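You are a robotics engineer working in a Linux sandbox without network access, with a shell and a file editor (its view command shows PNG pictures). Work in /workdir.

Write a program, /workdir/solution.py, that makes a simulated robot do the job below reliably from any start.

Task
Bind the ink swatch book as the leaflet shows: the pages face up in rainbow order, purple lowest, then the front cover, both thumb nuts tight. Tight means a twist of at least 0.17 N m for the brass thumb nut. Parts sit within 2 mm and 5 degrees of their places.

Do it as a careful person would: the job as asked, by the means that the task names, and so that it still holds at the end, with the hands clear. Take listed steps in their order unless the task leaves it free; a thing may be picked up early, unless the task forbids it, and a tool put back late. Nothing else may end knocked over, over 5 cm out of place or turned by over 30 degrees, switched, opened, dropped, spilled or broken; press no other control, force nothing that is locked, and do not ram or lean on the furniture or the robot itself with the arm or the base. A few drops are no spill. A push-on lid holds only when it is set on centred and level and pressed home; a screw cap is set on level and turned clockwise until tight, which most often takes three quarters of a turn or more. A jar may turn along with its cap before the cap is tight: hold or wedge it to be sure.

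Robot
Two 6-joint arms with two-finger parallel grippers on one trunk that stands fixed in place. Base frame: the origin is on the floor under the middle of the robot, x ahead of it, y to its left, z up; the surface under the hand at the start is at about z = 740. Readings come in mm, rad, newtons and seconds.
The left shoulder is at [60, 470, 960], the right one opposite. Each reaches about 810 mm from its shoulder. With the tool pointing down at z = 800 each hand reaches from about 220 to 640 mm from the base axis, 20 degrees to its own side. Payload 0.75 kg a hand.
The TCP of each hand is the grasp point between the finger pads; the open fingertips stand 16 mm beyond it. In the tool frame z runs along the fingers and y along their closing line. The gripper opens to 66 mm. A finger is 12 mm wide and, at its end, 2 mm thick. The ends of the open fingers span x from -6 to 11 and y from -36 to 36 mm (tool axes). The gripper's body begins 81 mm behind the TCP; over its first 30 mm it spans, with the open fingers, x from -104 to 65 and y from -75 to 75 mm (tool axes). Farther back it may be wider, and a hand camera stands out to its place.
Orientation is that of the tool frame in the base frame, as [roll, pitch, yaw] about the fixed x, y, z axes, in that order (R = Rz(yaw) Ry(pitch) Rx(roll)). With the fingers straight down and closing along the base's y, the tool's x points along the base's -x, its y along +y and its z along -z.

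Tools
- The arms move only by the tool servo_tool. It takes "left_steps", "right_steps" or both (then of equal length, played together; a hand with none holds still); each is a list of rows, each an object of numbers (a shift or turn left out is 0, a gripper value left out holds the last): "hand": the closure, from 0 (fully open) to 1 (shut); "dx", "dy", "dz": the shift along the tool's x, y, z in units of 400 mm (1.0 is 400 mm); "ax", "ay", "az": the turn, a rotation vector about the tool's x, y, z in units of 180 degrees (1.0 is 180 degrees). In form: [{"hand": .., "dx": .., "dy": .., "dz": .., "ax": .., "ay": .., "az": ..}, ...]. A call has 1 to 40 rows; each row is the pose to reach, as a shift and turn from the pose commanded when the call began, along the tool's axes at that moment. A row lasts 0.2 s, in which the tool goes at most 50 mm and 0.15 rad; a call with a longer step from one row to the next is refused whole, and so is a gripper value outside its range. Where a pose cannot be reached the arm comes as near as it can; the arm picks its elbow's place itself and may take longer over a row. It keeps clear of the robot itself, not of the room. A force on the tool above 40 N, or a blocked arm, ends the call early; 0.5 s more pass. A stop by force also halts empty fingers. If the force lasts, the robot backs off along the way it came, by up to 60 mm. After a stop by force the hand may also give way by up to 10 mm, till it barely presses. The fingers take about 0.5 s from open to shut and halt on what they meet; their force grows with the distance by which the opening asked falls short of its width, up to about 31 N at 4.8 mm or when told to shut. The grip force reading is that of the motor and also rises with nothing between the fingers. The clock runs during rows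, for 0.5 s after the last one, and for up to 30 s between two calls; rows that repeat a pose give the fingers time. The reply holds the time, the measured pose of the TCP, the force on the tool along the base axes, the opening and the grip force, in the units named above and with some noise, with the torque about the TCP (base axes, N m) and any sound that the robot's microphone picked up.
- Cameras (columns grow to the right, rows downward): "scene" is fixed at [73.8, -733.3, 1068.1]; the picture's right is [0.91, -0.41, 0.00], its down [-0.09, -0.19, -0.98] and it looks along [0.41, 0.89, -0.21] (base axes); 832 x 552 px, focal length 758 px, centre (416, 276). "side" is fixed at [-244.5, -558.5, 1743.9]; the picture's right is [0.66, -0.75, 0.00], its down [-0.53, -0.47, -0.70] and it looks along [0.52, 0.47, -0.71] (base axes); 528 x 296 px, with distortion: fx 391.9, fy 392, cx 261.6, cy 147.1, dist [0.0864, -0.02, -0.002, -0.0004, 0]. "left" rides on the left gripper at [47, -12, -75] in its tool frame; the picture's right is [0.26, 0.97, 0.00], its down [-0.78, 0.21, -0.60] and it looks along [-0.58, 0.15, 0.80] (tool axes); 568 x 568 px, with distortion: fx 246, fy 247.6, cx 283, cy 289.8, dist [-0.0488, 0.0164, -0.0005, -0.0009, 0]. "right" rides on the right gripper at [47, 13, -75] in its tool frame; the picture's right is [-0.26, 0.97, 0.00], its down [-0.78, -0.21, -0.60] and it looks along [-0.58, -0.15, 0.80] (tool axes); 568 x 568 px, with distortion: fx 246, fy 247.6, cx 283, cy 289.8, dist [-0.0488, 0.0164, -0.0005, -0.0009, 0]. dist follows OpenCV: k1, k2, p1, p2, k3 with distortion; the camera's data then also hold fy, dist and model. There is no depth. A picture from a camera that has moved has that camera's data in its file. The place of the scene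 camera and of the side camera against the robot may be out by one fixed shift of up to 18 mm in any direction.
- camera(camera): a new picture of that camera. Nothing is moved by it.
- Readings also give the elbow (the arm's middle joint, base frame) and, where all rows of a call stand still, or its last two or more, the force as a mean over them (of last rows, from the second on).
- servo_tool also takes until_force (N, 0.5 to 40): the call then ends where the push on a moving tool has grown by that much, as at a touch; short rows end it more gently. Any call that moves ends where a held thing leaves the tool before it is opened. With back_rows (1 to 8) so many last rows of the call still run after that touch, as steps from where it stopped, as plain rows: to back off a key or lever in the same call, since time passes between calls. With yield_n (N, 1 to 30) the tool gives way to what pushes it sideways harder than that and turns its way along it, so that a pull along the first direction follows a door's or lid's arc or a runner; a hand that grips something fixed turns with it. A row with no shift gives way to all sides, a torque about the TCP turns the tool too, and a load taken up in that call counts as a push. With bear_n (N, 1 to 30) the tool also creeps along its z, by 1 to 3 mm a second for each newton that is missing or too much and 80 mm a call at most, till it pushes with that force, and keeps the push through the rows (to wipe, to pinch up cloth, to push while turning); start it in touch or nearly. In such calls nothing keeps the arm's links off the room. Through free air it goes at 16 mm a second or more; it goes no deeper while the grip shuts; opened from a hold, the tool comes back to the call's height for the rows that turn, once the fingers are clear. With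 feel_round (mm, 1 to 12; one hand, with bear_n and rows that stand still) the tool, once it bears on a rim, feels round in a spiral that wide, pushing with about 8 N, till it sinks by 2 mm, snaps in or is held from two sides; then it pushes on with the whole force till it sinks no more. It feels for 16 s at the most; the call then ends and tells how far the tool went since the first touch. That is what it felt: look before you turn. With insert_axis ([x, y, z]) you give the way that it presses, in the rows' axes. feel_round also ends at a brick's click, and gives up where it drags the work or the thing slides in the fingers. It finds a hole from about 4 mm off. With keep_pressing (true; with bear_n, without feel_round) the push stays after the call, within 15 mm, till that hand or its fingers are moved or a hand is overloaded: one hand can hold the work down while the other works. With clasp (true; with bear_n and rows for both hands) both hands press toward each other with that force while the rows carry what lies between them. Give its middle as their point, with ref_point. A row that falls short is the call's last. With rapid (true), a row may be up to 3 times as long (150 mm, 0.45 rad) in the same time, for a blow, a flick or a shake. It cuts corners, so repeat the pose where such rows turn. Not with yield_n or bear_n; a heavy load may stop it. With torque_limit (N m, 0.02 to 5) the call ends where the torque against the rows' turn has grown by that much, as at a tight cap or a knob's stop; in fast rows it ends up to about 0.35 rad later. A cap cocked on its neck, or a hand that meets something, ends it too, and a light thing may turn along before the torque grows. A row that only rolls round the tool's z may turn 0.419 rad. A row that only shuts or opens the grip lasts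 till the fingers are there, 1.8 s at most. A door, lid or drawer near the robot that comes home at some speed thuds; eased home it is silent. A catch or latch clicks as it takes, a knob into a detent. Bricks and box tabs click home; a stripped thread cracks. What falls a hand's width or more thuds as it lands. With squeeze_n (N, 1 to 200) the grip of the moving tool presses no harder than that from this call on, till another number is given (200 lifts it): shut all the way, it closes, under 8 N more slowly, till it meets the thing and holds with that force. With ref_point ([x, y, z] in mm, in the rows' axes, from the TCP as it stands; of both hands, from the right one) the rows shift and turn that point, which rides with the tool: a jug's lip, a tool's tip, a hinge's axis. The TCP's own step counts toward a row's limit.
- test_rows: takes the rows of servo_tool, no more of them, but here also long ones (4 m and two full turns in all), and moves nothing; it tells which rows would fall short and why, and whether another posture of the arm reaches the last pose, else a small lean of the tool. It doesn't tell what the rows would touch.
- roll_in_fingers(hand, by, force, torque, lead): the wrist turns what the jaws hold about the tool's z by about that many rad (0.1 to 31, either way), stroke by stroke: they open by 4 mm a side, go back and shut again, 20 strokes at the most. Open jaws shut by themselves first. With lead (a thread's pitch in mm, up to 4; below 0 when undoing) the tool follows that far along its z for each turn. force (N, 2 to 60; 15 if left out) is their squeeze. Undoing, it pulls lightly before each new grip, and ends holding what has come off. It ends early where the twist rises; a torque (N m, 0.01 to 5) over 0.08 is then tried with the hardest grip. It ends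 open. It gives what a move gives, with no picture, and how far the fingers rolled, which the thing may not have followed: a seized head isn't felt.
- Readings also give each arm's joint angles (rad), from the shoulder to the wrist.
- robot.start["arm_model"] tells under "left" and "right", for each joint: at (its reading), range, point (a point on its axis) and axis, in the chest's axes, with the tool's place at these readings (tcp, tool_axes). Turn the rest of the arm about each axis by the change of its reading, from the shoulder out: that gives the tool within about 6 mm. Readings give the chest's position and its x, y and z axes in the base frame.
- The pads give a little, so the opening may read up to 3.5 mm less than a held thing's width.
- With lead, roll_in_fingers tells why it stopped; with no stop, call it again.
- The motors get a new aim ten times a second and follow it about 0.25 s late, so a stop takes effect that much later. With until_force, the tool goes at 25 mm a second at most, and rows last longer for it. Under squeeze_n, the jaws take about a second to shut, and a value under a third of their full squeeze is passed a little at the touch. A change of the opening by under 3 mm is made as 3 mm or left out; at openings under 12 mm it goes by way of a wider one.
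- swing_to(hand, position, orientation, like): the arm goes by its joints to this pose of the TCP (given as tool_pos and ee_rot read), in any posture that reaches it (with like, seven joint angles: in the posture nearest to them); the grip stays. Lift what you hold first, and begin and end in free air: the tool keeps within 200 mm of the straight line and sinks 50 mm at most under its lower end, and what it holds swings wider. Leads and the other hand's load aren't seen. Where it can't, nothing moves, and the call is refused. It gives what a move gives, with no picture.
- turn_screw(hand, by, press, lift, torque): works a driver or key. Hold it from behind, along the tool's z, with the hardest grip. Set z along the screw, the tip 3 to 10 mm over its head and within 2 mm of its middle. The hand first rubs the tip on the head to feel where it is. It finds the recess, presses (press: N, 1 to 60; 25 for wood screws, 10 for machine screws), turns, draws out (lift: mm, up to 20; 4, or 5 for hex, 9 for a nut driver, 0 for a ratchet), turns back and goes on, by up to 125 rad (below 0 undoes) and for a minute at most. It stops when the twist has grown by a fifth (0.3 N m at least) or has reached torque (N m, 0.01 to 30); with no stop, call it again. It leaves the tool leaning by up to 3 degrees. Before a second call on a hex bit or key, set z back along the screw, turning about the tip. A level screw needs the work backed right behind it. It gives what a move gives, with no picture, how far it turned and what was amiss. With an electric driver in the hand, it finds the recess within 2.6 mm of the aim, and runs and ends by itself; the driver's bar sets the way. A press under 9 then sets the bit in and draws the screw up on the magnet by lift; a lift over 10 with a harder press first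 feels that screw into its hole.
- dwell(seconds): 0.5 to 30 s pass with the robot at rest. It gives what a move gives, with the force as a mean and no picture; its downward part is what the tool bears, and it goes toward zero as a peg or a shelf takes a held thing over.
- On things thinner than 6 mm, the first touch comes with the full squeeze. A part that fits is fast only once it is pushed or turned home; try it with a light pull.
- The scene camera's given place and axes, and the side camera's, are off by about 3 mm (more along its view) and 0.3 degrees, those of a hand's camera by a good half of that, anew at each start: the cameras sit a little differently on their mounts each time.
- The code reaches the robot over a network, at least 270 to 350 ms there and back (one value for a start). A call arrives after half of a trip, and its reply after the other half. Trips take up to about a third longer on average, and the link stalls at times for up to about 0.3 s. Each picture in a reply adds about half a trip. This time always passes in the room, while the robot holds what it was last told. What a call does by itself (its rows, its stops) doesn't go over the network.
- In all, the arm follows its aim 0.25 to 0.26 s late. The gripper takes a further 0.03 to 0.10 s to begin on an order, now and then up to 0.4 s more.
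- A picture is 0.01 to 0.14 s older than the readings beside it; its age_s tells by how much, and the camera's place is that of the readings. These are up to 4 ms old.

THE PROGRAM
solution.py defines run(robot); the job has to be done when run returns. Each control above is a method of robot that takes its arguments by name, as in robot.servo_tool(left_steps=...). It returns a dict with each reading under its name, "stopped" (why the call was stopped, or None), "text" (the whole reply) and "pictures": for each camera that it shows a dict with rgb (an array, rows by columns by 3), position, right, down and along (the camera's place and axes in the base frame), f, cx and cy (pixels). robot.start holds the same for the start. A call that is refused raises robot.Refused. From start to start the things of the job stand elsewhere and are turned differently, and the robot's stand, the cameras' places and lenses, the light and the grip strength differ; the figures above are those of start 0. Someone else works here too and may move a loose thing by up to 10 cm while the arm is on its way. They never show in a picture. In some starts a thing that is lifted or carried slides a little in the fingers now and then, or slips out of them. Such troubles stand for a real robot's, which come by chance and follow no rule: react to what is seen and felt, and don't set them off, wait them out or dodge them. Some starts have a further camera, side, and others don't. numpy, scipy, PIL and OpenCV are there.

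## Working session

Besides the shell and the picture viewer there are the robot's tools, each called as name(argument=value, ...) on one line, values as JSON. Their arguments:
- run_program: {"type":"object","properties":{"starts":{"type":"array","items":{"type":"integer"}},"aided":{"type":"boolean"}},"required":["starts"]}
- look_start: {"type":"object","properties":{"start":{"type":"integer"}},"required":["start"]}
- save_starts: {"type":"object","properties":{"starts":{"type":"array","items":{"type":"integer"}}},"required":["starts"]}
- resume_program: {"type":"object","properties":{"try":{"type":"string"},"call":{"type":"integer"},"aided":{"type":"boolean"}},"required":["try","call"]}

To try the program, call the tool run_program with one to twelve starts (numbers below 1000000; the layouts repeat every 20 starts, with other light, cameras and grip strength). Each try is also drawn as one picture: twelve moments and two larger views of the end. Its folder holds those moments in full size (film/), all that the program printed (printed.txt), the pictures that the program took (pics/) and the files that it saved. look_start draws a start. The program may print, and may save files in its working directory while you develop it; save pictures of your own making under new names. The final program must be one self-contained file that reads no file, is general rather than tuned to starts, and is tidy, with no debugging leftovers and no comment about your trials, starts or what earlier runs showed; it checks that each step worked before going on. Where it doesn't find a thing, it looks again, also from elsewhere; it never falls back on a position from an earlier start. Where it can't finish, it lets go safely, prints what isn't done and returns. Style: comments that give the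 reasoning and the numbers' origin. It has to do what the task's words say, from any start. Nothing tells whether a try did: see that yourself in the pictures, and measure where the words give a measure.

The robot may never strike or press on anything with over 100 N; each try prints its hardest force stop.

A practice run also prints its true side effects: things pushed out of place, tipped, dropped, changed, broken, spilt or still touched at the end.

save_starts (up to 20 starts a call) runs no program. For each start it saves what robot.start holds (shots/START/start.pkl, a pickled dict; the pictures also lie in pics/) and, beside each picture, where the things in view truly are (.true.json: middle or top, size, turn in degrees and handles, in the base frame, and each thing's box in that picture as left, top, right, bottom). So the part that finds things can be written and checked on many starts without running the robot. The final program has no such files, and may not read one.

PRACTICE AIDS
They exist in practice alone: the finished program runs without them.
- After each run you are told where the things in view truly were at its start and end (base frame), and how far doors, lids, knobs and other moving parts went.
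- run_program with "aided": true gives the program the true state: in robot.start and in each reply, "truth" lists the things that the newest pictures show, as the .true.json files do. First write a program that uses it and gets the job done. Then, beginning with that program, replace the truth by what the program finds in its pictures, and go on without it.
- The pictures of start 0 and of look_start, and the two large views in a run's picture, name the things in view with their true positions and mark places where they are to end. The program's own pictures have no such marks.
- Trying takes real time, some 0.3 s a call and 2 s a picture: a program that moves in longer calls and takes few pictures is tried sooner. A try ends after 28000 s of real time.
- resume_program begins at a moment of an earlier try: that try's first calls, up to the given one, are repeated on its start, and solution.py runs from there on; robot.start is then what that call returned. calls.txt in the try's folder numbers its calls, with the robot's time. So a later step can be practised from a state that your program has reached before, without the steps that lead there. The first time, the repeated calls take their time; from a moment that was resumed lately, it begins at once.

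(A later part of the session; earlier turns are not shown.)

```bash
cd /workdir; for s in 101 104 111 113 119; do echo "=== $s"; tac runs/019_start$s/dbg.txt | sed '/DROP/q' | tac | grep -v "picture\|saw" | cut -c1-215 | head -24; done; echo; grep -h TRUTH runs/019_*/dbg.txt | grep -v "'tilt': 0" | cut -c17-150
```

```text
=== 101
[ 663.4] DROP orange 9 14
[ 672.3] RECOVER <run_path>.Trouble: dropped on purpose
[ 676.5]   open went [-0.28 -0.7  -0.22 -0.05  0.11  0.02] #329 F [1.9, 1.4, 0.0] M [-0.03, 0.04, 0.01] w 65.9 g 0.2
[ 676.5] TRUTH {'name': 'orange swatch page', 'centre': [460.0, -44.0, 757.0], 'yaw': -90.0, 'tilt': 11, 'foot_top_z': [750.0, 763.0]}
[ 676.5] BIND orange False book [426.92 139.53 767.  ] yaw 0.4 tilt [0. 0.]
[ 685.3]   plan right [ -1. -52.   0.   0.] relay [340.92 -49.88 765.04] yaw 0.1 tilt [0. 0.]
[ 692.0]   approach right [472.11 -87.12 787.9 ] x 1 miss [ 1.42 -0.58  0.29  0.5  -0.24  0.02] lag [-2.04  5.21  8.   -6.02 -5.19 -1.26] #338 F [0.1, -0.6, 0.9] M [0.0, 0.11, 0.04] w 65.9 g 0.1
[ 696.5] RECOVER <run_path>.Trouble: the right hand has met something
[ 697.5]   open went [ 0.02 -0.    0.02  0.11 -0.   -0.12] #342 F [-0.8, 0.8, 13.3] M [-0.21, -0.31, -0.1] w 65.3 g 0.1
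[ 697.5] CHECKPOINT 342
[ 697.5] BIND orange [472.04 -39.04 760.03] yaw -0.2 tilt [-0.12 11.07] book [427.11 139.7  767.38] yaw 0.5 tilt [0. 0.]
[ 697.5]   plan right [ -1. -52.   0.   0.] relay [340.92 -49.8  765.09] yaw 0.1 tilt [0. 0.]
[ 703.5]   approach right [471.88 -87.66 789.06] x 1 miss [ 1.2   1.08  0.97  0.4  -0.24 -0.06] lag [-1.52  5.96  8.53 -7.48 -1.84 -0.9 ] #344 F [0.7, 1.2, 0.8] M [-0.07, 0.1, -0.03] w 65.9 g 0.0
[ 708.0] RECOVER <run_path>.Trouble: the right hand has met something
[ 709.0]   open went [ 0.1   0.   -0.1  -0.01 -0.11  0.  ] #348 F [-3.7, -2.0, 10.0] M [-0.02, -0.22, -0.07] w 65.6 g 0.1
[ 709.0] CHECKPOINT 348
[ 709.0] BIND orange [472.11 -39.   759.93] yaw -0.2 tilt [-0.23 11.  ] book [427.12 139.78 767.45] yaw 0.5 tilt [0. 0.]
[ 709.0]   plan right [ -1. -52.   0.   0.] relay [340.93 -49.72 765.17] yaw 0.1 tilt [0. 0.]
[ 714.9]   approach right [471.96 -87.59 789.08] x 1 miss [ 0.49  0.93  0.15  0.36 -0.05 -0.09] lag [-1.22  6.05  8.56 -9.09 -0.07 -0.65] #350 F [1.0, 0.5, 1.0] M [-0.02, 0.06, -0.05] w 65.9 g 0.0
[ 719.4] RECOVER <run_path>.Trouble: the right hand has met something
[ 720.4]   open went [ 0.1  0.1 -0.1  0.   0.   0. ] #354 F [-4.2, -2.7, 8.7] M [-0.02, -0.21, -0.04] w 65.6 g 0.1
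[ 720.4] left [ 1.32  0.03  0.31 -4.84 -1.71  0.52] [ 0.69 -0.91  1.15] [ 0.34 -0.39  0.05 -0.35 -0.12 -0.  ]
[ 720.4] right [-0.15 -0.19 -0.42  1.62 -2.29 -3.47] [-0.69  0.91 -1.37] [-0.09 -0.2   0.04  0.1  -0.   -0.01]
[ 720.4] rests {'green': [340.9, -49.6, 765.2], 'purple': [428.5, -50.6, 765.4], 'red': [425.9, 329.2, 765.5], 'cover': [518.5, 141.1, 765.6], 'yellow': [339.2, 328.8, 765.1], 'orange': [516.1, -48.2, 765.5], 'blue'
=== 104
[  51.3] DROP purple 9 15
[  60.2] RECOVER <run_path>.Trouble: dropped on purpose
[  64.5]   open went [-0.21 -0.2   0.3  -0.17 -0.12 -0.2 ] #28 F [3.7, -3.1, 0.0] M [0.03, 0.09, -0.02] w 65.8 g 0.1
[  64.5] TRUTH {'name': 'purple swatch page', 'centre': [479.0, 48.0, 760.0], 'yaw': -90.0, 'tilt': 8, 'foot_top_z': [750.0, 771.0]}
[  64.5] BIND purple False book [470.42 187.26 766.02] yaw -0.6 tilt [0. 0.]
[  78.2] RECOVER <run_path>.Trouble: the purple page is out of reach
[  80.3]   open went [-0.   0.3  0.1 -0.   0.   0. ] #37 F [-3.2, -4.3, -0.6] M [0.05, -0.07, 0.01] w 66.1 g 0.0
[  80.3] CHECKPOINT 37
[  80.3] BIND purple [492.8   51.5  748.84] yaw -0.6 tilt [-14.52  -8.24] book [471.59 188.27 766.34] yaw -0.3 tilt [0. 0.]
[  80.3] RECOVER <run_path>.Trouble: the purple page is out of reach
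[  81.4]   open went [ 0.2  -0.11  0.31  0.09 -0.07 -0.01] #38 F [-2.7, -2.5, 0.3] M [0.04, -0.03, 0.04] w 66.1 g 0.1
[  81.4] CHECKPOINT 38
[  81.4] BIND purple [492.8   51.5  748.84] yaw -0.6 tilt [-14.52  -8.24] book [471.59 188.27 766.34] yaw -0.3 tilt [0. 0.]
[  81.4] RECOVER <run_path>.Trouble: the purple page is out of reach
[  82.6]   open went [-0.1  0.1 -0.  -0.   0.   0. ] #39 F [-3.5, -2.5, 0.3] M [0.02, -0.03, -0.03] w 66.1 g 0.0
[  82.6] left [-0.3  -0.43  0.7  -0.3  -0.27 -2.34] [ 0.18 -0.37 -0.32] [-0.03 -0.03  0.03 -0.    0.1   0.01]
[  82.6] right [-0.6  -0.32  0.    1.58 -0.87  3.51] [-0.18  0.37  0.2 ] [ 0.03 -0.01 -0.   -0.   -0.    0.01]
[  82.6] rests {'green': [384.6, -1.8, 764.3], 'cover': [563.2, 187.5, 764.4], 'red': [472.2, 376.6, 764.4], 'purple': [473.3, -2.4, 764.3], 'blue': [560.4, 377.0, 764.3], 'yellow': [385.2, 377.1, 764.3], 'orange': 
[  82.6] real 60.78547430038452 calls 39
=== 111
[ 786.5] DROP cover 8 12
[ 794.3] RECOVER <run_path>.Trouble: dropped on purpose
[ 798.5]   open went [-0.1 -0.2  0.1  0.   0.  -0. ] #421 F [1.3, -0.5, -2.5] M [0.0, -0.07, -0.01] w 66.1 g 0.0
[ 798.5] TRUTH {'name': 'front cover', 'centre': [489.0, 239.0, 759.0], 'yaw': -90.0, 'tilt': 18, 'foot_top_z': [750.0, 768.0]}
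[ 798.5] BIND cover False book [421.59 236.08 766.88] yaw 0.4 tilt [0. 0.]
[ 803.4] RECOVER <run_path>.Trouble: the cover page is out of reach
[ 805.4]   open went [ 0.5  -0.29  0.9  -0.07 -0.09 -0.  ] #426 F [1.2, -0.6, -1.3] M [-0.01, -0.06, -0.01] w 66.1 g 0.2
[ 805.4] CHECKPOINT 426
[ 805.4] BIND cover [489.7  240.68 762.39] yaw 0.4 tilt [  0.64 -17.55] book [421.6  236.08 766.9 ] yaw 0.4 tilt [0. 0.]
[ 805.4] RECOVER <run_path>.Trouble: the cover page is out of reach
[ 806.6]   open went [ 0.2   0.01  0.3  -0.06 -0.09  0.  ] #427 F [0.1, -0.5, -1.5] M [-0.01, -0.05, -0.03] w 66.1 g 0.1
[ 806.6] CHECKPOINT 427
[ 806.6] BIND cover [489.7  240.68 762.39] yaw 0.4 tilt [  0.64 -17.55] book [421.6  236.08 766.9 ] yaw 0.4 tilt [0. 0.]
[ 806.6] RECOVER <run_path>.Trouble: the cover page is out of reach
[ 807.7]   open went [ 0.1 -0.1  0.6 -0.   0.  -0. ] #428 F [1.1, -0.3, -1.0] M [-0.04, -0.01, -0.02] w 66.1 g 0.0
[ 807.7] left [-0.97 -0.42  0.43  1.8   0.06  0.86] [ 0.28 -0.28 -0.57] [ 0.04 -0.22  0.01 -0.18  0.08 -0.  ]
[ 807.7] right [-0.07 -0.45 -0.03  1.07 -0.88 -0.23] [-0.28  0.28  0.4 ] [ 0.05 -0.02  0.04 -0.01 -0.   -0.  ]
[ 807.7] rests {'cover': [513.5, 236.6, 765.1], 'blue': [508.0, 427.0, 765.0], 'orange': [512.3, 46.8, 764.9], 'red': [420.1, 427.1, 764.7], 'yellow': [332.2, 425.5, 764.3], 'green': [334.8, 45.5, 764.5], 'purple': 
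[ 807.7] real 673.9477343559265 calls 428
=== 113
[  41.8] DROP purple 6 15
[  49.3] RECOVER <run_path>.Trouble: dropped on purpose
[  53.4]   open went [ 0.   -0.3   0.11 -0.11  0.01  0.  ] #26 F [4.6, -4.6, -0.5] M [0.12, 0.06, -0.02] w 65.7 g 0.0
[  53.4] TRUTH {'name': 'purple swatch page', 'centre': [417.0, -53.0, 761.0], 'yaw': -90.0, 'tilt': 0, 'foot_top_z': [760.0, 763.0]}
[  53.4] BIND purple False book [416.22 132.32 766.13] yaw -1.6 tilt [0. 0.]
[  62.1]   plan left [ 1. 16. 15.  0.] relay False
[  82.9]   approach left [420.03 -36.56 798.5 ] x 1 miss [-0.6   0.71 -0.53  0.04 -0.11  0.03] lag [ -2.33   0.2   14.65   4.73 -12.1   -4.73] #40 F [-2.2, 2.0, 1.0] M [0.07, 0.04, -0.02] w 65.7 g 0.0
[  90.8]   approach left [422.08 -38.07 781.32] x 2 miss [ 0.44 -0.66  0.73  0.02 -0.23  0.06] lag [ -2.48  -0.15  13.67   5.3  -10.19  -4.33] #44 F [0.4, -0.8, 1.0] M [0.09, 0.08, -0.02] w 65.7 g 0.1
[  92.2]   lower 5.7 went [-0.67  0.8  -6.29  0.12  0.16 -0.03] #45 F [-0.2, -0.8, 0.9] M [0.08, 0.05, -0.05] w 65.7 g 0.0
[  94.4]   shut went [ 0.12  0.2  -0.38 -0.17  0.11 -0.31] #46 F [0.3, -0.5, 2.1] M [0.11, 0.08, -0.01] w 47.4 g 10.8
[  97.7]   held [423.34 -54.05 805.51] yaw -1.0 tilt [ 0.4  -0.16] slip [ 0.21 -0.67  0.71 -0.23 -0.21 -0.05]
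[ 105.8]   approach left [419.88 151.73 827.73] x 1 miss [-0.9  -0.32  2.57 -0.49 -0.09  0.03] lag [-2.09  4.03 10.19  0.91 -8.44 -1.17] #51 F [0.0, -1.0, 0.9] M [0.06, 0.09, -0.02] w 47.4 g 10.6
[ 107.1]   held [418.94 133.81 818.01] yaw -0.7 tilt [-0.41  0.12] slip [ 0.01  0.05 -0.12  0.07  0.05  0.04]
[ 124.8]   approach left [420.   151.79 817.94] x 5 miss [ 0.44  0.43  0.42 -0.1   0.21  0.09] lag [-2.04  8.82  7.67 -1.3  -6.05  1.23] #58 F [0.4, -0.3, 0.4] M [0.05, 0.07, -0.03] w 47.4 g 10.6
[ 128.0]   lower 10.0 went [ 1.93 -1.1  -9.71 -0.5  -0.49  0.17] #60 F [-0.1, 0.6, 7.0] M [0.01, 0.03, -0.03] w 47.1 g 9.3
[ 129.2]   held [421.78 133.28 799.52] yaw -0.3 tilt [ -0.15 -10.28] slip [-0.21 -0.15  3.69  0.51 -9.94  0.05]
[ 133.7]   approach left [423.05 152.   824.45] x 1 miss [-0.31 -0.13 -0.65  0.21  0.12  0.26] lag [-2.45  8.32  7.98 -0.55 -6.29 -1.12] #63 F [-0.4, -0.4, 1.6] M [0.03, 0.1, -0.02] w 46.5 g 10.0
[ 135.0]   held [421.01 134.22 815.01] yaw -0.5 tilt [ 0.17 -0.68] slip [ 0.06 -0.06  0.09 -0.04 -0.8  -0.11]
[ 146.4]   approach left [423.07 152.05 813.85] x 3 miss [ 0.27 -0.32  0.33 -0.05 -0.15 -0.21] lag [-2.39  8.92  7.73 -0.51 -5.14  0.61] #68 F [0.0, -0.8, 0.7] M [0.07, 0.05, -0.01] w 46.5 g 10.2
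[ 150.5]    #70 servo_tool ['stopped in row 3 (left hand): the held thing left the tool; the commanded pose is now the measured one']
[ 150.5] RECOVER <run_path>.Trouble: the left arm stopped: stopped in row 3 (left hand): the held thing left the tool; the commanded pose is now the measured one
[ 155.2]    #72 servo_tool ['stopped in row 5 (left hand): the held thing left the tool; the commanded pose is now the measured one']
[ 156.6]   open went [-0.39  0.48  0.21 -0.12  0.32 -0.08] #73 F [-1.7, 0.8, -0.5] M [-0.04, -0.09, 0.01] w 66.0 g 0.0
[ 156.6] TRUTH {'name': 'purple swatch page', 'centre': [410.0, 139.0, 782.0], 'yaw': -88.0, 'tilt': 38, 'foot_top_z': [760.0, 803.0]}
=== 119
[ 403.3] DROP green 6 10
[ 411.6] RECOVER <run_path>.Trouble: dropped on purpose
[ 415.9]   open went [ 0.19  0.3   1.   -0.   -0.11  0.08] #189 F [2.1, 0.9, 1.4] M [-0.06, 0.04, -0.01] w 66.0 g 0.1
[ 415.9] TRUTH {'name': 'green swatch page', 'centre': [449.0, -30.0, 773.0], 'yaw': -81.0, 'tilt': 19, 'foot_top_z': [750.0, 796.0]}
[ 415.9] BIND green False book [472.52  34.23 767.25] yaw 0.1 tilt [0. 0.]
[ 433.7]   plan left [ 1. 52. 21.  0.] relay [560.09 224.73 765.3 ] yaw 0.1 tilt [0. 0.]
[ 446.6]   approach left [456.17  23.57 812.9 ] x 1 miss [ 1.35 -0.86  2.76 -0.33 -0.47  0.09] lag [-1.38  8.29  7.82 -8.4  -5.41  2.02] #201 F [0.7, -2.1, 0.4] M [0.05, 0.08, -0.01] w 66.0 g 0.0
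[ 447.9] BIND green False book [472.46  34.22 767.31] yaw 0.1 tilt [0. 0.]
[ 458.5]   plan left [ 1. 40. 27.  0.] relay [560.09 224.76 765.29] yaw 0.1 tilt [0. 0.]
[ 472.4]   approach left [449.99   6.72 825.03] x 1 miss [-0.63 -0.87  2.05  0.02 -0.12  0.03] lag [-2.46  9.22  9.08 -7.39 -6.94  0.38] #210 F [1.3, -1.8, 1.0] M [0.04, 0.07, -0.03] w 66.0 g 0.0
[ 478.3]   approach left [449.69   6.13 822.91] x 1 miss [ 0.13 -0.75 -1.04  0.29  0.15 -0.15] lag [ -2.77   5.55  15.41  -6.94 -11.25   0.5 ] #213 F [0.1, 0.5, 1.0] M [0.08, 0.11, 0.03] w 66.0 g 0.1
[ 479.7]   lower 4.0 went [-0.43  0.52 -4.52  0.06  0.    0.06] #214 F [-1.0, 1.3, 1.2] M [0.02, 0.04, 0.06] w 66.0 g 0.0
[ 484.8]   shut went [ 0.27  1.53 -5.21  0.12  0.01  0.06] #215 F [1.8, -2.5, 0.5] M [0.08, 0.03, 0.01] w 0.0 g 25.9
[ 484.8] RECOVER <run_path>.Trouble: the grip on the green part reads 0.0 mm
[ 486.2]   open went [ 0.09  0.82 -0.64  0.13 -0.09  0.03] #216 F [-0.7, 0.4, 0.7] M [-0.04, -0.02, 0.02] w 66.0 g 0.0
[ 486.2] BIND green False book [472.47  34.26 767.3 ] yaw 0.1 tilt [0. 0.]
[ 496.1]   plan left [ 1. 40. 27.  0.] relay [560.11 224.78 765.31] yaw 0.1 tilt [0. 0.]
[ 510.1]   approach left [449.99   7.13 824.3 ] x 1 miss [ 0.38  0.74  0.74 -0.26 -0.02  0.33] lag [-2.17  7.82 11.57 -7.69 -8.51 -0.29] #223 F [0.3, -1.4, 1.4] M [0.03, 0.04, 0.01] w 66.0 g 0.0
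[ 516.1]   approach left [449.8    6.02 822.64] x 1 miss [ 0.83 -0.18 -0.43 -0.14 -0.14 -0.09] lag [-1.9   7.61 11.43 -7.78 -7.17  0.58] #226 F [1.3, -1.2, 1.2] M [0.05, 0.05, -0.01] w 66.0 g 0.1
[ 517.6]   lower 4.6 went [-0.32  0.63 -5.52  0.12  0.01  0.06] #227 F [-1.4, 0.6, 1.1] M [0.01, 0.05, 0.05] w 66.0 g 0.0
[ 522.6]   shut went [-0.34  1.6  -3.88  0.62  0.1  -0.07] #228 F [-1.2, 0.1, 0.1] M [0.02, 0.04, 0.02] w 0.6 g 0.1
[ 522.6] RECOVER <run_path>.Trouble: the grip on the green part reads 0.6 mm
[ 524.1]   open went [-0.1  -0.31  0.02 -0.02  0.12  0.09] #229 F [-1.6, 1.5, 0.5] M [0.01, -0.03, 0.01] w 66.0 g 0.1
[ 524.1] BIND green False book [472.46  34.31 767.27] yaw 0.1 tilt [0. 0.]

'name': 'purple swatch page', 'centre': [435.0, 19.0, 765.0], 'yaw': -91.0, 'tilt': 3, 'foot_top_z': [760.0, 770.0]}
'name': 'blue swatch page', 'centre': [481.0, 270.0, 758.0], 'yaw': -88.0, 'tilt': 14, 'foot_top_z': [750.0, 766.0]}
'name': 'green swatch page', 'centre': [364.0, -3.0, 758.0], 'yaw': -90.0, 'tilt': 12, 'foot_top_z': [750.0, 765.0]}
'name': 'yellow swatch page', 'centre': [403.0, 205.0, 775.0], 'yaw': -90.0, 'tilt': 10, 'foot_top_z': [763.0, 787.0]}
'name': 'orange swatch page', 'centre': [460.0, -44.0, 757.0], 'yaw': -90.0, 'tilt': 11, 'foot_top_z': [750.0, 763.0]}
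'name': 'purple swatch page', 'centre': [479.0, 48.0, 760.0], 'yaw': -90.0, 'tilt': 8, 'foot_top_z': [750.0, 771.0]}
'name': 'blue swatch page', 'centre': [576.0, 218.0, 757.0], 'yaw': -88.0, 'tilt': 12, 'foot_top_z': [750.0, 765.0]}
'name': 'green swatch page', 'centre': [460.0, -51.0, 758.0], 'yaw': -90.0, 'tilt': 14, 'foot_top_z': [750.0, 766.0]}
'name': 'yellow swatch page', 'centre': [497.0, 171.0, 773.0], 'yaw': -90.0, 'tilt': 8, 'foot_top_z': [763.0, 784.0]}
'name': 'red swatch page', 'centre': [531.0, 199.0, 773.0], 'yaw': -89.0, 'tilt': 11, 'foot_top_z': [760.0, 786.0]}
'name': 'front cover', 'centre': [580.0, 141.0, 757.0], 'yaw': -91.0, 'tilt': 14, 'foot_top_z': [750.0, 765.0]}
'name': 'purple swatch page', 'centre': [394.0, -64.0, 778.0], 'yaw': -94.0, 'tilt': 25, 'foot_top_z': [750.0, 807.0]}
'name': 'green swatch page', 'centre': [328.0, -67.0, 763.0], 'yaw': -87.0, 'tilt': 17, 'foot_top_z': [748.0, 779.0]}
'name': 'orange swatch page', 'centre': [415.0, -30.0, 770.0], 'yaw': -94.0, 'tilt': 17, 'foot_top_z': [750.0, 790.0]}
'name': 'red swatch page', 'centre': [381.0, 150.0, 773.0], 'yaw': -89.0, 'tilt': 10, 'foot_top_z': [760.0, 786.0]}
'name': 'blue swatch page', 'centre': [476.0, 344.0, 765.0], 'yaw': -90.0, 'tilt': 3, 'foot_top_z': [760.0, 769.0]}
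'name': 'green swatch page', 'centre': [378.0, 136.0, 763.0], 'yaw': -87.0, 'tilt': 18, 'foot_top_z': [748.0, 779.0]}
'name': 'yellow swatch page', 'centre': [403.0, 304.0, 776.0], 'yaw': -90.0, 'tilt': 10, 'foot_top_z': [763.0, 788.0]}
'name': 'red swatch page', 'centre': [431.0, 361.0, 769.0], 'yaw': -90.0, 'tilt': 7, 'foot_top_z': [760.0, 778.0]}
'name': 'red swatch page', 'centre': [432.0, 262.0, 797.0], 'yaw': -89.0, 'tilt': 14, 'foot_top_z': [781.0, 814.0]}
'name': 'front cover', 'centre': [489.0, 239.0, 759.0], 'yaw': -90.0, 'tilt': 18, 'foot_top_z': [750.0, 768.0]}
'name': 'purple swatch page', 'centre': [410.0, 139.0, 782.0], 'yaw': -88.0, 'tilt': 38, 'foot_top_z': [760.0, 803.0]}
'name': 'blue swatch page', 'centre': [579.0, 269.0, 758.0], 'yaw': -88.0, 'tilt': 13, 'foot_top_z': [750.0, 766.0]}
'name': 'green swatch page', 'centre': [490.0, 60.0, 770.0], 'yaw': -88.0, 'tilt': 17, 'foot_top_z': [750.0, 789.0]}
'name': 'yellow swatch page', 'centre': [493.0, 206.0, 775.0], 'yaw': -105.0, 'tilt': 10, 'foot_top_z': [762.0, 788.0]}
'name': 'red swatch page', 'centre': [530.0, 220.0, 779.0], 'yaw': -90.0, 'tilt': 26, 'foot_top_z': [750.0, 809.0]}
'name': 'front cover', 'centre': [586.0, 189.0, 758.0], 'yaw': -91.0, 'tilt': 16, 'foot_top_z': [750.0, 766.0]}
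'name': 'brass thumb nut', 'centre': [452.0, 126.0, 757.0], 'yaw': -146.0, 'tilt': 180, 'foot_top_z': [750.0, 764.0]}
'name': 'brass thumb nut', 'centre': [441.0, 151.0, 757.0], 'yaw': -142.0, 'tilt': 180, 'foot_top_z': [750.0, 764.0]}
'name': 'purple swatch page', 'centre': [488.0, -50.0, 779.0], 'yaw': -93.0, 'tilt': 26, 'foot_top_z': [750.0, 809.0]}
'name': 'blue swatch page', 'centre': [526.0, 133.0, 765.0], 'yaw': -90.0, 'tilt': 3, 'foot_top_z': [760.0, 770.0]}
'name': 'green swatch page', 'centre': [449.0, -30.0, 773.0], 'yaw': -81.0, 'tilt': 19, 'foot_top_z': [750.0, 796.0]}
```

```bash
cd /workdir && tac runs/019_start118/dbg.txt | sed '/DROP/q' | tac | cut -c1-240 | head -70
```

```text
[1305.8] DROP nut 14 21
[1312.3] RECOVER <run_path>.Trouble: dropped on purpose
[1316.5]   open went [-0.22  0.19  0.76  0.26  0.31 -0.07] #617 F [-5.8, 3.4, 0.2] M [-0.04, -0.1, 0.01] w 65.9 g 0.0
[1316.5]    #618 picture scene
[1316.5] TRUTH {'name': 'brass thumb nut', 'centre': [534.0, 175.0, 800.0], 'yaw': -85.0, 'tilt': 0, 'foot_top_z': [793.0, 807.0]}
[1316.5] TRUTH {'name': 'brass thumb nut', 'centre': [441.0, 151.0, 757.0], 'yaw': -142.0, 'tilt': 180, 'foot_top_z': [750.0, 764.0]}
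[1316.5] CHECKPOINT 618
[1316.5] FASTEN [ 14. -40.   0.] [537.12  91.1  801.61]
[1322.1]   approach left [538.08  90.33 849.89] x 1 miss [ 0.83 -6.45  3.3  -1.29  0.22 -0.77] lag [ -3.16  -7.63  36.21  -0.71 -24.24  -9.53] #620 F [2.0, -1.3, 1.5] M [0.0, 0.06, -0.01] w 65.9 g 0.0
[1323.4]    #622 picture left
[1323.4]   nut_on False
[1323.4]     saw cover(0.91,[-0.   0.   0.1]) book(1.00,[-0.  0.  0.]) | marks 47
[1327.8]    #625 picture left
[1327.8]     saw cover(0.92,[ 0.1 -0.1  0.9]) | marks 47
[1327.8]   nuts []
[1343.1]    #628 picture left
[1343.1]     saw cover(0.85,[-0.1  0.1  0.1]) | marks 47
[1343.1]   nuts []
[1357.4]    #631 picture left
[1357.4]     saw  | marks 47
[1357.4]   nuts ['[446.04 148.5  751.97] yaw 180.0 tilt [180.  -0.]']
[1368.7]   open went [-1.11  0.11 -0.9   0.05  0.24 -0.05] #633 F [-1.3, 0.3, 1.6] M [0.1, 0.02, 0.03] w 44.0 g 0.1
[1372.0]   approach left [441.7  151.61 791.02] x 1 miss [-17.66   1.46  10.29   0.85   4.4   -0.93] lag [ -9.91  32.37  17.44  39.29 -64.24 -49.53] #634 F [0.9, -0.2, 1.4] M [0.02, 0.05, -0.05] w 44.0 g 0.0
[1373.3]    #636 picture left
[1373.3]     saw  | marks 47
[1435.1] RECOVER <run_path>.Trouble: the left arm stays 133.0 mm off its aim
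[1436.4]   open went [ 0.3 -0.4  0.3  0.  -0.   0. ] #652 F [-3.0, 2.2, 0.2] M [-0.05, -0.02, -0.05] w 65.9 g 0.1
[1436.4] CHECKPOINT 652
[1436.4] FASTEN [ 14. -40.   0.] [536.93  91.45 801.74]
[1446.6]    #654 servo_tool ['stops so far: 1, the hardest at 45 N', 'stopped in row 3 (left hand): the force on the tool passed its limit at 45 N (the readings are from after the stop); the commanded pose is now the measured one']
[1446.6] RECOVER <run_path>.Trouble: the left arm stopped: stopped in row 3 (left hand): the force on the tool passed its limit at 45 N (the readings are from after the stop); the commanded pose is now the measured one
[1447.7]    #655 servo_tool ['stops so far: 1, the hardest at 45 N']
[1447.7]   open went [ 0.12 -0.06  0.01  0.03  0.15  0.04] #655 F [-3.3, 0.6, 7.1] M [0.1, 0.04, 0.05] w 65.3 g 0.1
[1447.7] CHECKPOINT 655
[1447.7] FASTEN [ 14. -40.   0.] [536.93  91.45 801.74]
[1449.3]    #656 servo_tool ['stops so far: 2, the hardest at 45 N', 'stopped in row 4 (left hand): the force on the tool passed its limit at 45 N (the readings are from after the stop); the commanded pose is now the measured one']
[1449.3] RECOVER <run_path>.Trouble: the left arm stopped: stopped in row 4 (left hand): the force on the tool passed its limit at 45 N (the readings are from after the stop); the commanded pose is now the measured one
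[1450.4]    #657 servo_tool ['stops so far: 2, the hardest at 45 N']
[1450.4]   open went [ 1.21 -1.19  0.41  0.2  -0.08 -0.09] #657 F [-7.5, 1.4, 9.6] M [0.14, 0.2, 0.08] w 65.0 g 0.1
[1450.4] left [ 1.    0.06 -0.23 -1.39 -1.78 -2.1 ] [-0.45  0.2  -0.04] [ 0.26 -0.27 -0.03 -0.44 -0.19  0.01]
[1450.4] right [ 0.15 -0.   -0.2  -1.51  1.04  0.74] [ 0.45 -0.2  -0.21] [ 0.03 -0.16 -0.04  0.02  0.04  0.  ]
[1450.4] rests {'cover': [616.2, 130.5, 765.8], 'blue': [614.7, 320.2, 765.9], 'orange': [609.9, -58.9, 766.0], 'green': [433.4, -58.2, 765.2], 'red': [526.5, 321.2, 765.5], 'yellow': [437.2, 321.1, 765.3], 'purple': [527.8, -59.1, 765.5]}
[1450.4] real 1235.0561263561249 calls 657
```

```bash
cd /workdir && ls && wc -l dev/*.py && cat build.sh && cat dev/b_arm.py
```

```text
__pycache__
build.sh
dev
pics
runs
shots
solution.py
start0
tmp
   537 dev/a_vision.py
   319 dev/b_arm.py
   555 dev/c_job.py
   184 dev/core.py
    46 dev/det.py
    22 dev/e1.py
    16 dev/e2.py
    21 dev/e3.py
    36 dev/e4.py
    40 dev/e5.py
    29 dev/geo.py
    22 dev/kin.py
    39 dev/lib0.py
    28 dev/truthfit.py
    95 dev/vis.py
     5 dev/x1.py
    30 dev/x2.py
    27 dev/x3.py
    26 dev/x4.py
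    49 dev/x5.py
    13 dev/x6.py
    19 dev/xp.py
    92 dev/z_debug.py
  2250 total
#!/bin/bash
cd /workdir
cat dev/a_vision.py dev/b_arm.py dev/c_job.py > tmp/clean.py
if [ "$1" = final ]; then cp tmp/clean.py solution.py; else cat tmp/clean.py dev/z_debug.py $1 > solution.py; fi
python3 -m py_compile solution.py && wc -l solution.py


# -------------------------------------------------------------------------------------- the arms
JOINTS = [0, 1, 3, 4, 5, 6]         # the third of the seven angles read is a dummy
WRIST = np.array([0., 0., -199.7])  # where the three wrist axes meet in the arm model
STRETCH, REACH = 606., 596.         # shoulder to wrist: with a straight elbow, and as far as is steady
LOWEST = 10 * DEG                   # the upper arm's least slope: its joint stops at 8.7 degrees
OPENING = 66.
# The command a joint swallows when it reverses: twice its friction over its stiffness.
PLAY = np.array([.007, .034, .017, .012, .014, .014])
BACK_OFF = 15.  # the run-up of an approach
TOUCH = 8.      # friction alone shows as up to 3 N of upward force after an approach


class Trouble(Exception):
    """A step has failed."""


def jacobian(lines, point):
    """How a point moves and turns with turns about lines, each given as direction and place."""
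    return np.c_[np.cross(lines[:, 0], point - lines[:, 1]), lines[:, 0]].T


def lowest_tip(T, opening):
    ends = lattice((-TIP_HALF, TIP_HALF), (-opening / 2 - 2, opening / 2 + 2), [0]) + TIP
    return apply(T, ends)[:, 2].min()


class Arm:
    """Moves one arm by its joints. All poses are true ones unless they are called read."""

    def __init__(self, robot, side):
        self.robot, self.side = robot, side
        model = robot.start['arm_model'][side]
        chest = pose(robot.start['chest position'], axes(*robot.start['chest axes']))
        self.q0, self.range = np.array(model['at'])[JOINTS], np.array(model['range'])[JOINTS]
        self.T0 = chest @ pose(model['tcp'], axes(*model['tool_axes']))
        self.points = apply(chest, np.array(model['point'])[JOINTS])
        self.axes = unit(np.array(model['axis'])[JOINTS] @ chest[:3, :3].T)
        # The model is rounded; the last joint has to be a pure roll about the tool's z.
        self.sense = np.sign(self.axes[5] @ self.T0[:3, 2])
        self.axes[5], self.points[5] = self.sense * self.T0[:3, 2], self.T0[:3, 3]
        # Found by the map: six joint offsets, shift and tilt at the shoulder, turn of the camera.
        self.error = np.zeros(15)
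        self.lag = np.zeros(6)  # command less reading, at the end of an approach
        self.take(robot.start)
        self.aim = self.q.copy()
        # The camera sits a few mm off its given place, so it is placed by its view of the fingers.
        self.first = Picture(robot.start['pictures'][side])
        given = inv(self.read) @ self.first.given
        self.fitted_mount = inv(Fit(self.first, inv(given), finger_edges(), (14, 8, 4, 2, 2),
                                    (2.5, 2.5, 3., .003, .003, .003)).T)
        self.first.mask_fingers(self.fitted_mount, self.width)

    # Kinematics
    def chain(self, q):
        """The model's tool pose and the lines of its joints."""
        T, lines = np.eye(4), []
        for axis, point, angle in zip(self.axes, self.points, q - self.q0):
            lines.append((T[:3, :3] @ axis, apply(T, point)))
            T = T @ turn_about(point, axis * angle)
        return T @ self.T0, np.array(lines)

    def solve(self, T, q):
        """The model's joint angles for a pose, by damped Newton steps from q."""
        scale = np.array([1, 1, 1, 200, 200, 200.])
        for _ in range(80):
            now, lines = self.chain(q)
            miss, J = scale * gap(T, now), scale[:, None] * jacobian(lines, now[:3, 3])
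            if norm(miss) < 1e-3:
                break
            step = np.linalg.solve(J.T @ J + np.eye(6), J.T @ miss)
            q = q + step * min(1, 0.25 / np.abs(step).max())
            q[2] = max(q[2], 0.3)  # the elbow must not pass through straight, at 0.2
        return (q + np.pi) % (2 * np.pi) - np.pi

    def base(self):
        return pose(self.error[6:9]) @ turn_about(self.points[1], self.error[9:12])

    def shoulder(self):
        return self.points[1] + self.error[6:9]

    def mount(self):
        return pose(R=rot(self.error[12:])) @ self.fitted_mount

    def tool(self):
        return self.base() @ self.chain(self.q + self.error[:6])[0]

    def camera(self):
        return self.tool() @ self.mount()

    def joints(self, T):
        """The angles that the joints read when the tool is at T."""
        q = self.solve(inv(self.base()) @ T, self.q + self.error[:6]) - self.error[:6]
        return np.clip(q, *self.range.T)

    def heading(self, point):
        x, y, _ = self.shoulder() - point
        return np.arctan2(y, x)

    def spare(self, T):
        """How much farther from the shoulder the wrist could be than it is at these tool poses."""
        out = T[..., :3, 3] + T[..., :3, :3] @ WRIST - self.shoulder()
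        bend = LOWEST - self.error[1] - np.arcsin(unit(out)[..., 2])
        return np.minimum(REACH, STRETCH * np.cos(np.maximum(bend, 0))) - norm(out)

    def effort(self, T):
        """Rates tool poses: best with the arm bent and the camera on the shoulder's side."""
        back = self.shoulder() - T[..., :3, 3] - T[..., :3, :3] @ WRIST
        square = (unit(back[..., :2]) * unit(T[..., :2, 0])).sum(-1)
        spare = self.spare(T)
        return np.where((spare > 1) & (square > -0.9),  # the roll joint ends at 3.05 rad
                        0.2 * (1 - square) + np.maximum(1 - spare / 18, 0) ** 2, np.inf)

    def leaned(self, T, pivot, axis=None, spare=0.):
        """T, turned about a pivot just far enough toward the shoulder to come within reach."""
        if axis is None:
            axis = unit(np.cross(apply(T, WRIST) - pivot, self.shoulder() - pivot))
        for _ in range(8):
            rate = unit(apply(T, WRIST) - self.shoulder()) @ np.cross(axis, apply(T, WRIST) - pivot)
            T = turn_about(pivot, axis * np.clip(min(self.spare(T) - spare, 0) / rate, -.15, .15)) @ T
        return T

    # Moving
    def take(self, reply):
        """Keeps a reply's readings; the pose is read more finely than the joint angles."""
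        def reading(name):
            return np.array(reply[f'{self.side}_{name}'], float)
        self.read = pose(reading('tool_pos'), Rotation.from_euler('xyz', reading('ee_rot')).as_matrix())
        self.q = self.solve(self.read, reading('joint angles')[JOINTS])
        self.width, self.force, self.moment = map(reading, ('gripper_width', 'ft_force', 'moment'))

    def rows_to(self, a, b):
        """Joint angles from a to b in steps that a row may take: 50 mm, 0.15 rad, 0.419 of roll."""
        if np.array_equal(a[:5], b[:5]):
            rows = abs(b - a)[5] / 0.4
        else:
            way = [self.chain(q)[0] for q in np.linspace(a, b, 7)]
            steps = np.array([gap(A, B) for A, B in zip(way, way[1:])])
            rows = 6 * max(norm(steps[:, :3]).max() / 42, norm(steps[:, 3:]).max() / 0.13)
        return list(np.linspace(a, b, int(rows) + 2)[1:])

    def play(self, path, opening=None, **options):
        """Commands a path of joint angles; returns why it was stopped, or None."""
        path = [q for a, b in zip([self.aim, *path], path) for q in self.rows_to(a, b)]
        hand = {} if opening is None else {'hand': 1 - opening / OPENING}
        while path:
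            origin = inv(self.chain(self.aim)[0])
            steps = list(takewhile(lambda S: norm(rotvec(S)) < 2.7,  # less than half a turn in a call
                                   (origin @ self.chain(q)[0] for q in path[:40])))
            rows = [dict(zip(('dx', 'dy', 'dz', 'ax', 'ay', 'az'),
                             np.r_[S[:3, 3] / 400, rotvec(S) / np.pi].round(8).tolist()), **hand)
                    for S in steps]
            reply = self.robot.servo_tool(**{self.side + '_steps': rows}, **options)
            self.take(reply)
            if reply['stopped']:
                self.aim = self.q.copy()  # after a stop the command is the measured pose
                return reply['stopped']
            self.aim, path = path[len(steps) - 1], path[len(steps):]
        return None

    def move(self, path):
        """A path through free air: any stop means a touch, or a part lost from the fingers."""
        stopped = self.play(path)
        if stopped:
            raise Trouble(f'the {self.side} arm stopped: {stopped}')

    def ascent(self, level):
        """A path straight up to a level, if that is higher. It first takes up the joints' play."""
        high = raised(self.tool(), level - self.tool()[2, 3])
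        if level < self.tool()[2, 3] + 3:
            return []
        step = self.joints(self.leaned(high, high[:3, 3])) - self.q
        start = self.q + self.lag + PLAY * np.sign(step) * (np.abs(step) > 0.004)
        return [start + step * f for f in (0, .1, .3, .6, 1, 1)]

    def approach(self, T, tolerance=np.inf, points=(TIP,), onward=np.zeros(6)):
        """Comes down on T until these points of the tool miss their places by under tolerance.

        Friction holds each joint off its command, but by the same angle whenever it arrives from
        the same side. So the run is repeated with that lag added. Each joint arrives the way it
        is to go on: as given by onward, or else straight down. It then follows without delay.
        """
        q = self.joints(T)
        tool, lines = self.chain(q)
        back = np.linalg.solve(jacobian(lines, tool[:3, 3]), np.r_[BACK_OFF * UP, 0, 0, 0])
        free = (np.abs(back) < 0.004) & (np.abs(onward) > 0.004)
        kick = 1.4 * PLAY * np.where(free, -np.sign(onward), np.sign(back + 0.002))
        for run in range(10):
            self.move(self.ascent(T[2, 3] + BACK_OFF) + [q + self.lag + back * b + kick * k for b, k in (
                (1, 1), (1, 1), (1, .5), (1, .1), (.6, 0), (.3, 0), (0, 0), (0, 0))])
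            if self.force[2] > TOUCH:
                raise Trouble(f'the {self.side} hand has met something')
            miss = norm((apply(self.tool(), points) - apply(T, points)) * (1, 1, 0.4)).max()
            # Landings scatter by about a millimetre, so a small miss is mostly chance.
            self.lag += np.clip(q - self.q, -0.04, 0.04) * np.clip(miss / 3, 0.3, 1)
            if miss < tolerance * (1 + run / 5):
                return
        raise Trouble(f'the {self.side} arm stays {miss:.1f} mm off its aim')

    def lower(self, depth):
        """Goes on straight down after an approach, and once more if friction holds it short."""
        level = self.tool()[2, 3] - depth
        for _ in range(2):
            step = self.joints(raised(self.tool(), -depth)) - self.q
            self.move([self.aim + step * f for f in (*np.linspace(0, 1, int(abs(depth) / 3) + 2)[1:], 1)])
            depth = self.tool()[2, 3] - level
            if depth < 1.5:
                break

    def shut(self, squeeze):
        self.play([self.aim] * 2, 0., squeeze_n=squeeze)

    def open(self, opening=OPENING):
        self.play([self.aim], opening)

    def rest(self, seconds):
        self.take(self.robot.dwell(seconds=seconds))

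    def picture(self):
        self.rest(0.5)  # pictures are older than readings: come to rest
        pic = Picture(self.robot.camera(camera=self.side)['pictures'][self.side])
        pic.mask_fingers(self.mount(), self.width)
        return pic


# --------------------------------------------------------------------------------------- the map
class Map:
    """Where the parts lie, solved together with the errors of both arms.

    A part at rest is a level mark: x, y, z and yaw. Seen from several postures, the marks tell
    each arm's joint offsets, and with them the tool's place to a few tenths of a millimetre.
    """
    SPREAD = np.r_[[.05] * 6, [3.] * 3, [.005] * 3, [.003] * 3]  # of Arm.error, from the data sheet
    NOISE = np.diag(np.r_[[.3] * 3, [.003] * 3] ** 2)            # beyond a fit's own, at 120 mm

    def __init__(self, arms):
        self.arms = arms
        self.marks, self.sightings = [], []
        self.index, self.latest = {}, {}  # by name: the mark in force, and the pose last seen
        self.board, self.heights = BOARD_Z, {}  # by mark, where known: its height over the board
        self.prior = []
        for arm in arms:  # however the joints are off, the TCP is within about 8 mm of its reading
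            J = jacobian(arm.chain(arm.q)[1], arm.read[:3, 3])[:3]
            self.prior.append(np.diag(self.SPREAD ** -2) + np.pad(J.T @ J / 8 ** 2, (0, 9)))

    def mark(self, i):
        return flat(self.marks[i][:3], self.marks[i][3])

    def place(self, name):
        return self.latest[name] if tilt_of(self.latest[name]) > 4 * DEG else self.mark(self.index[name])

    def forget(self, name):
        self.index.pop(name, None)

    def add(self, arm, fits):
        """Enters the fits of one picture. A part off its mark by 3 % of its distance has been moved."""
        entries = {}
        self.sightings.append((arm, arm.q, entries))
        fresh = [name for name in fits if name not in self.index]
        for again in (False, True):
            for name in fresh:
                T = arm.camera() @ fits[name].T
                self.index[name] = len(self.marks)
                self.marks.append(np.r_[T[:3, 3], yaw_of(T)])
            entries.update({name: (self.index[name], fit) for name, fit in fits.items()})
            if fits and (fresh or not again):
                self.settle()
            self.latest.update({name: arm.camera() @ fit.T for name, fit in fits.items()})
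            misses = {name: gap(self.latest[name], self.mark(self.index[name])) for name in fits}
            fresh = [name for name, miss in misses.items()
                     if norm(miss * (1, 1, 1, 0, 0, 50)) > 0.03 * norm(fits[name].T[:3, 3])]

    def fix_height(self, name, height):
        if self.index[name] not in self.heights:
            self.heights[self.index[name]] = height
            self.settle()

    def settle(self):
        for _ in range(8):
            if self.improve() < 0.1:
                break

    def improve(self):
        """One robust Gauss-Newton step for all unknowns; returns how far it moved the marks."""
        size = 30 + 4 * len(self.marks) + 1  # the last one is the board's level
        H, g = np.eye(size) * 1e-9, np.zeros(size)
        H[-1, -1], g[-1] = 10. ** -2, (BOARD_Z - self.board) / 10 ** 2
        for i, height in self.heights.items():
            miss, J = self.marks[i][2] - self.board - height, np.zeros(size)
            J[[30 + 4 * i + 2, -1]] = 1, -1
            weight = 1 / (0.3 ** 2 + miss ** 2 / 12)
            H += weight * np.outer(J, J)
            g -= weight * J * miss
        for k, arm in enumerate(self.arms):
            own = slice(15 * k, 15 * k + 15)
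            H[own, own] += self.prior[k]
            g[own] -= self.prior[k] @ arm.error
        for arm, q, entries in self.sightings:
            tool, lines = arm.chain(q + arm.error[:6])
            lines = np.r_[lines, [(axis, arm.points[1]) for axis in np.eye(3)],
                          [(axis, tool[:3, 3]) for axis in tool[:3, :3].T]]
            camera = arm.base() @ tool @ arm.mount()
            for i, fit in entries.values():
                seen = camera @ fit.T
                miss, turn = gap(seen, self.mark(i)), np.kron(np.eye(2), seen[:3, :3])
                W = np.linalg.inv(turn @ fit.cov @ turn.T + self.NOISE * (norm(fit.T[:3, 3]) / 120) ** 4)
                W /= 1 + miss @ W @ miss / 12  # wrong fits and moved parts count for little
                J = jacobian(lines, seen[:3, 3])
                J = np.c_[J[:, :6], np.eye(6)[:, :3], J[:, 6:], -np.eye(6)[:, [0, 1, 2, 5]]]
                at = np.r_[15 * self.arms.index(arm) + np.arange(15), 30 + 4 * i + np.arange(4)]
                H[np.ix_(at, at)] += J.T @ W @ J
                g[at] -= J.T @ W @ miss
        step = np.linalg.solve(H, g)
        for arm, change in zip(self.arms, step[:30].reshape(2, 15)):
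            arm.error += change
        self.marks = list(self.marks + step[30:-1].reshape(-1, 4))
        self.board += step[-1]
        return np.abs(step[30:]).max()
```

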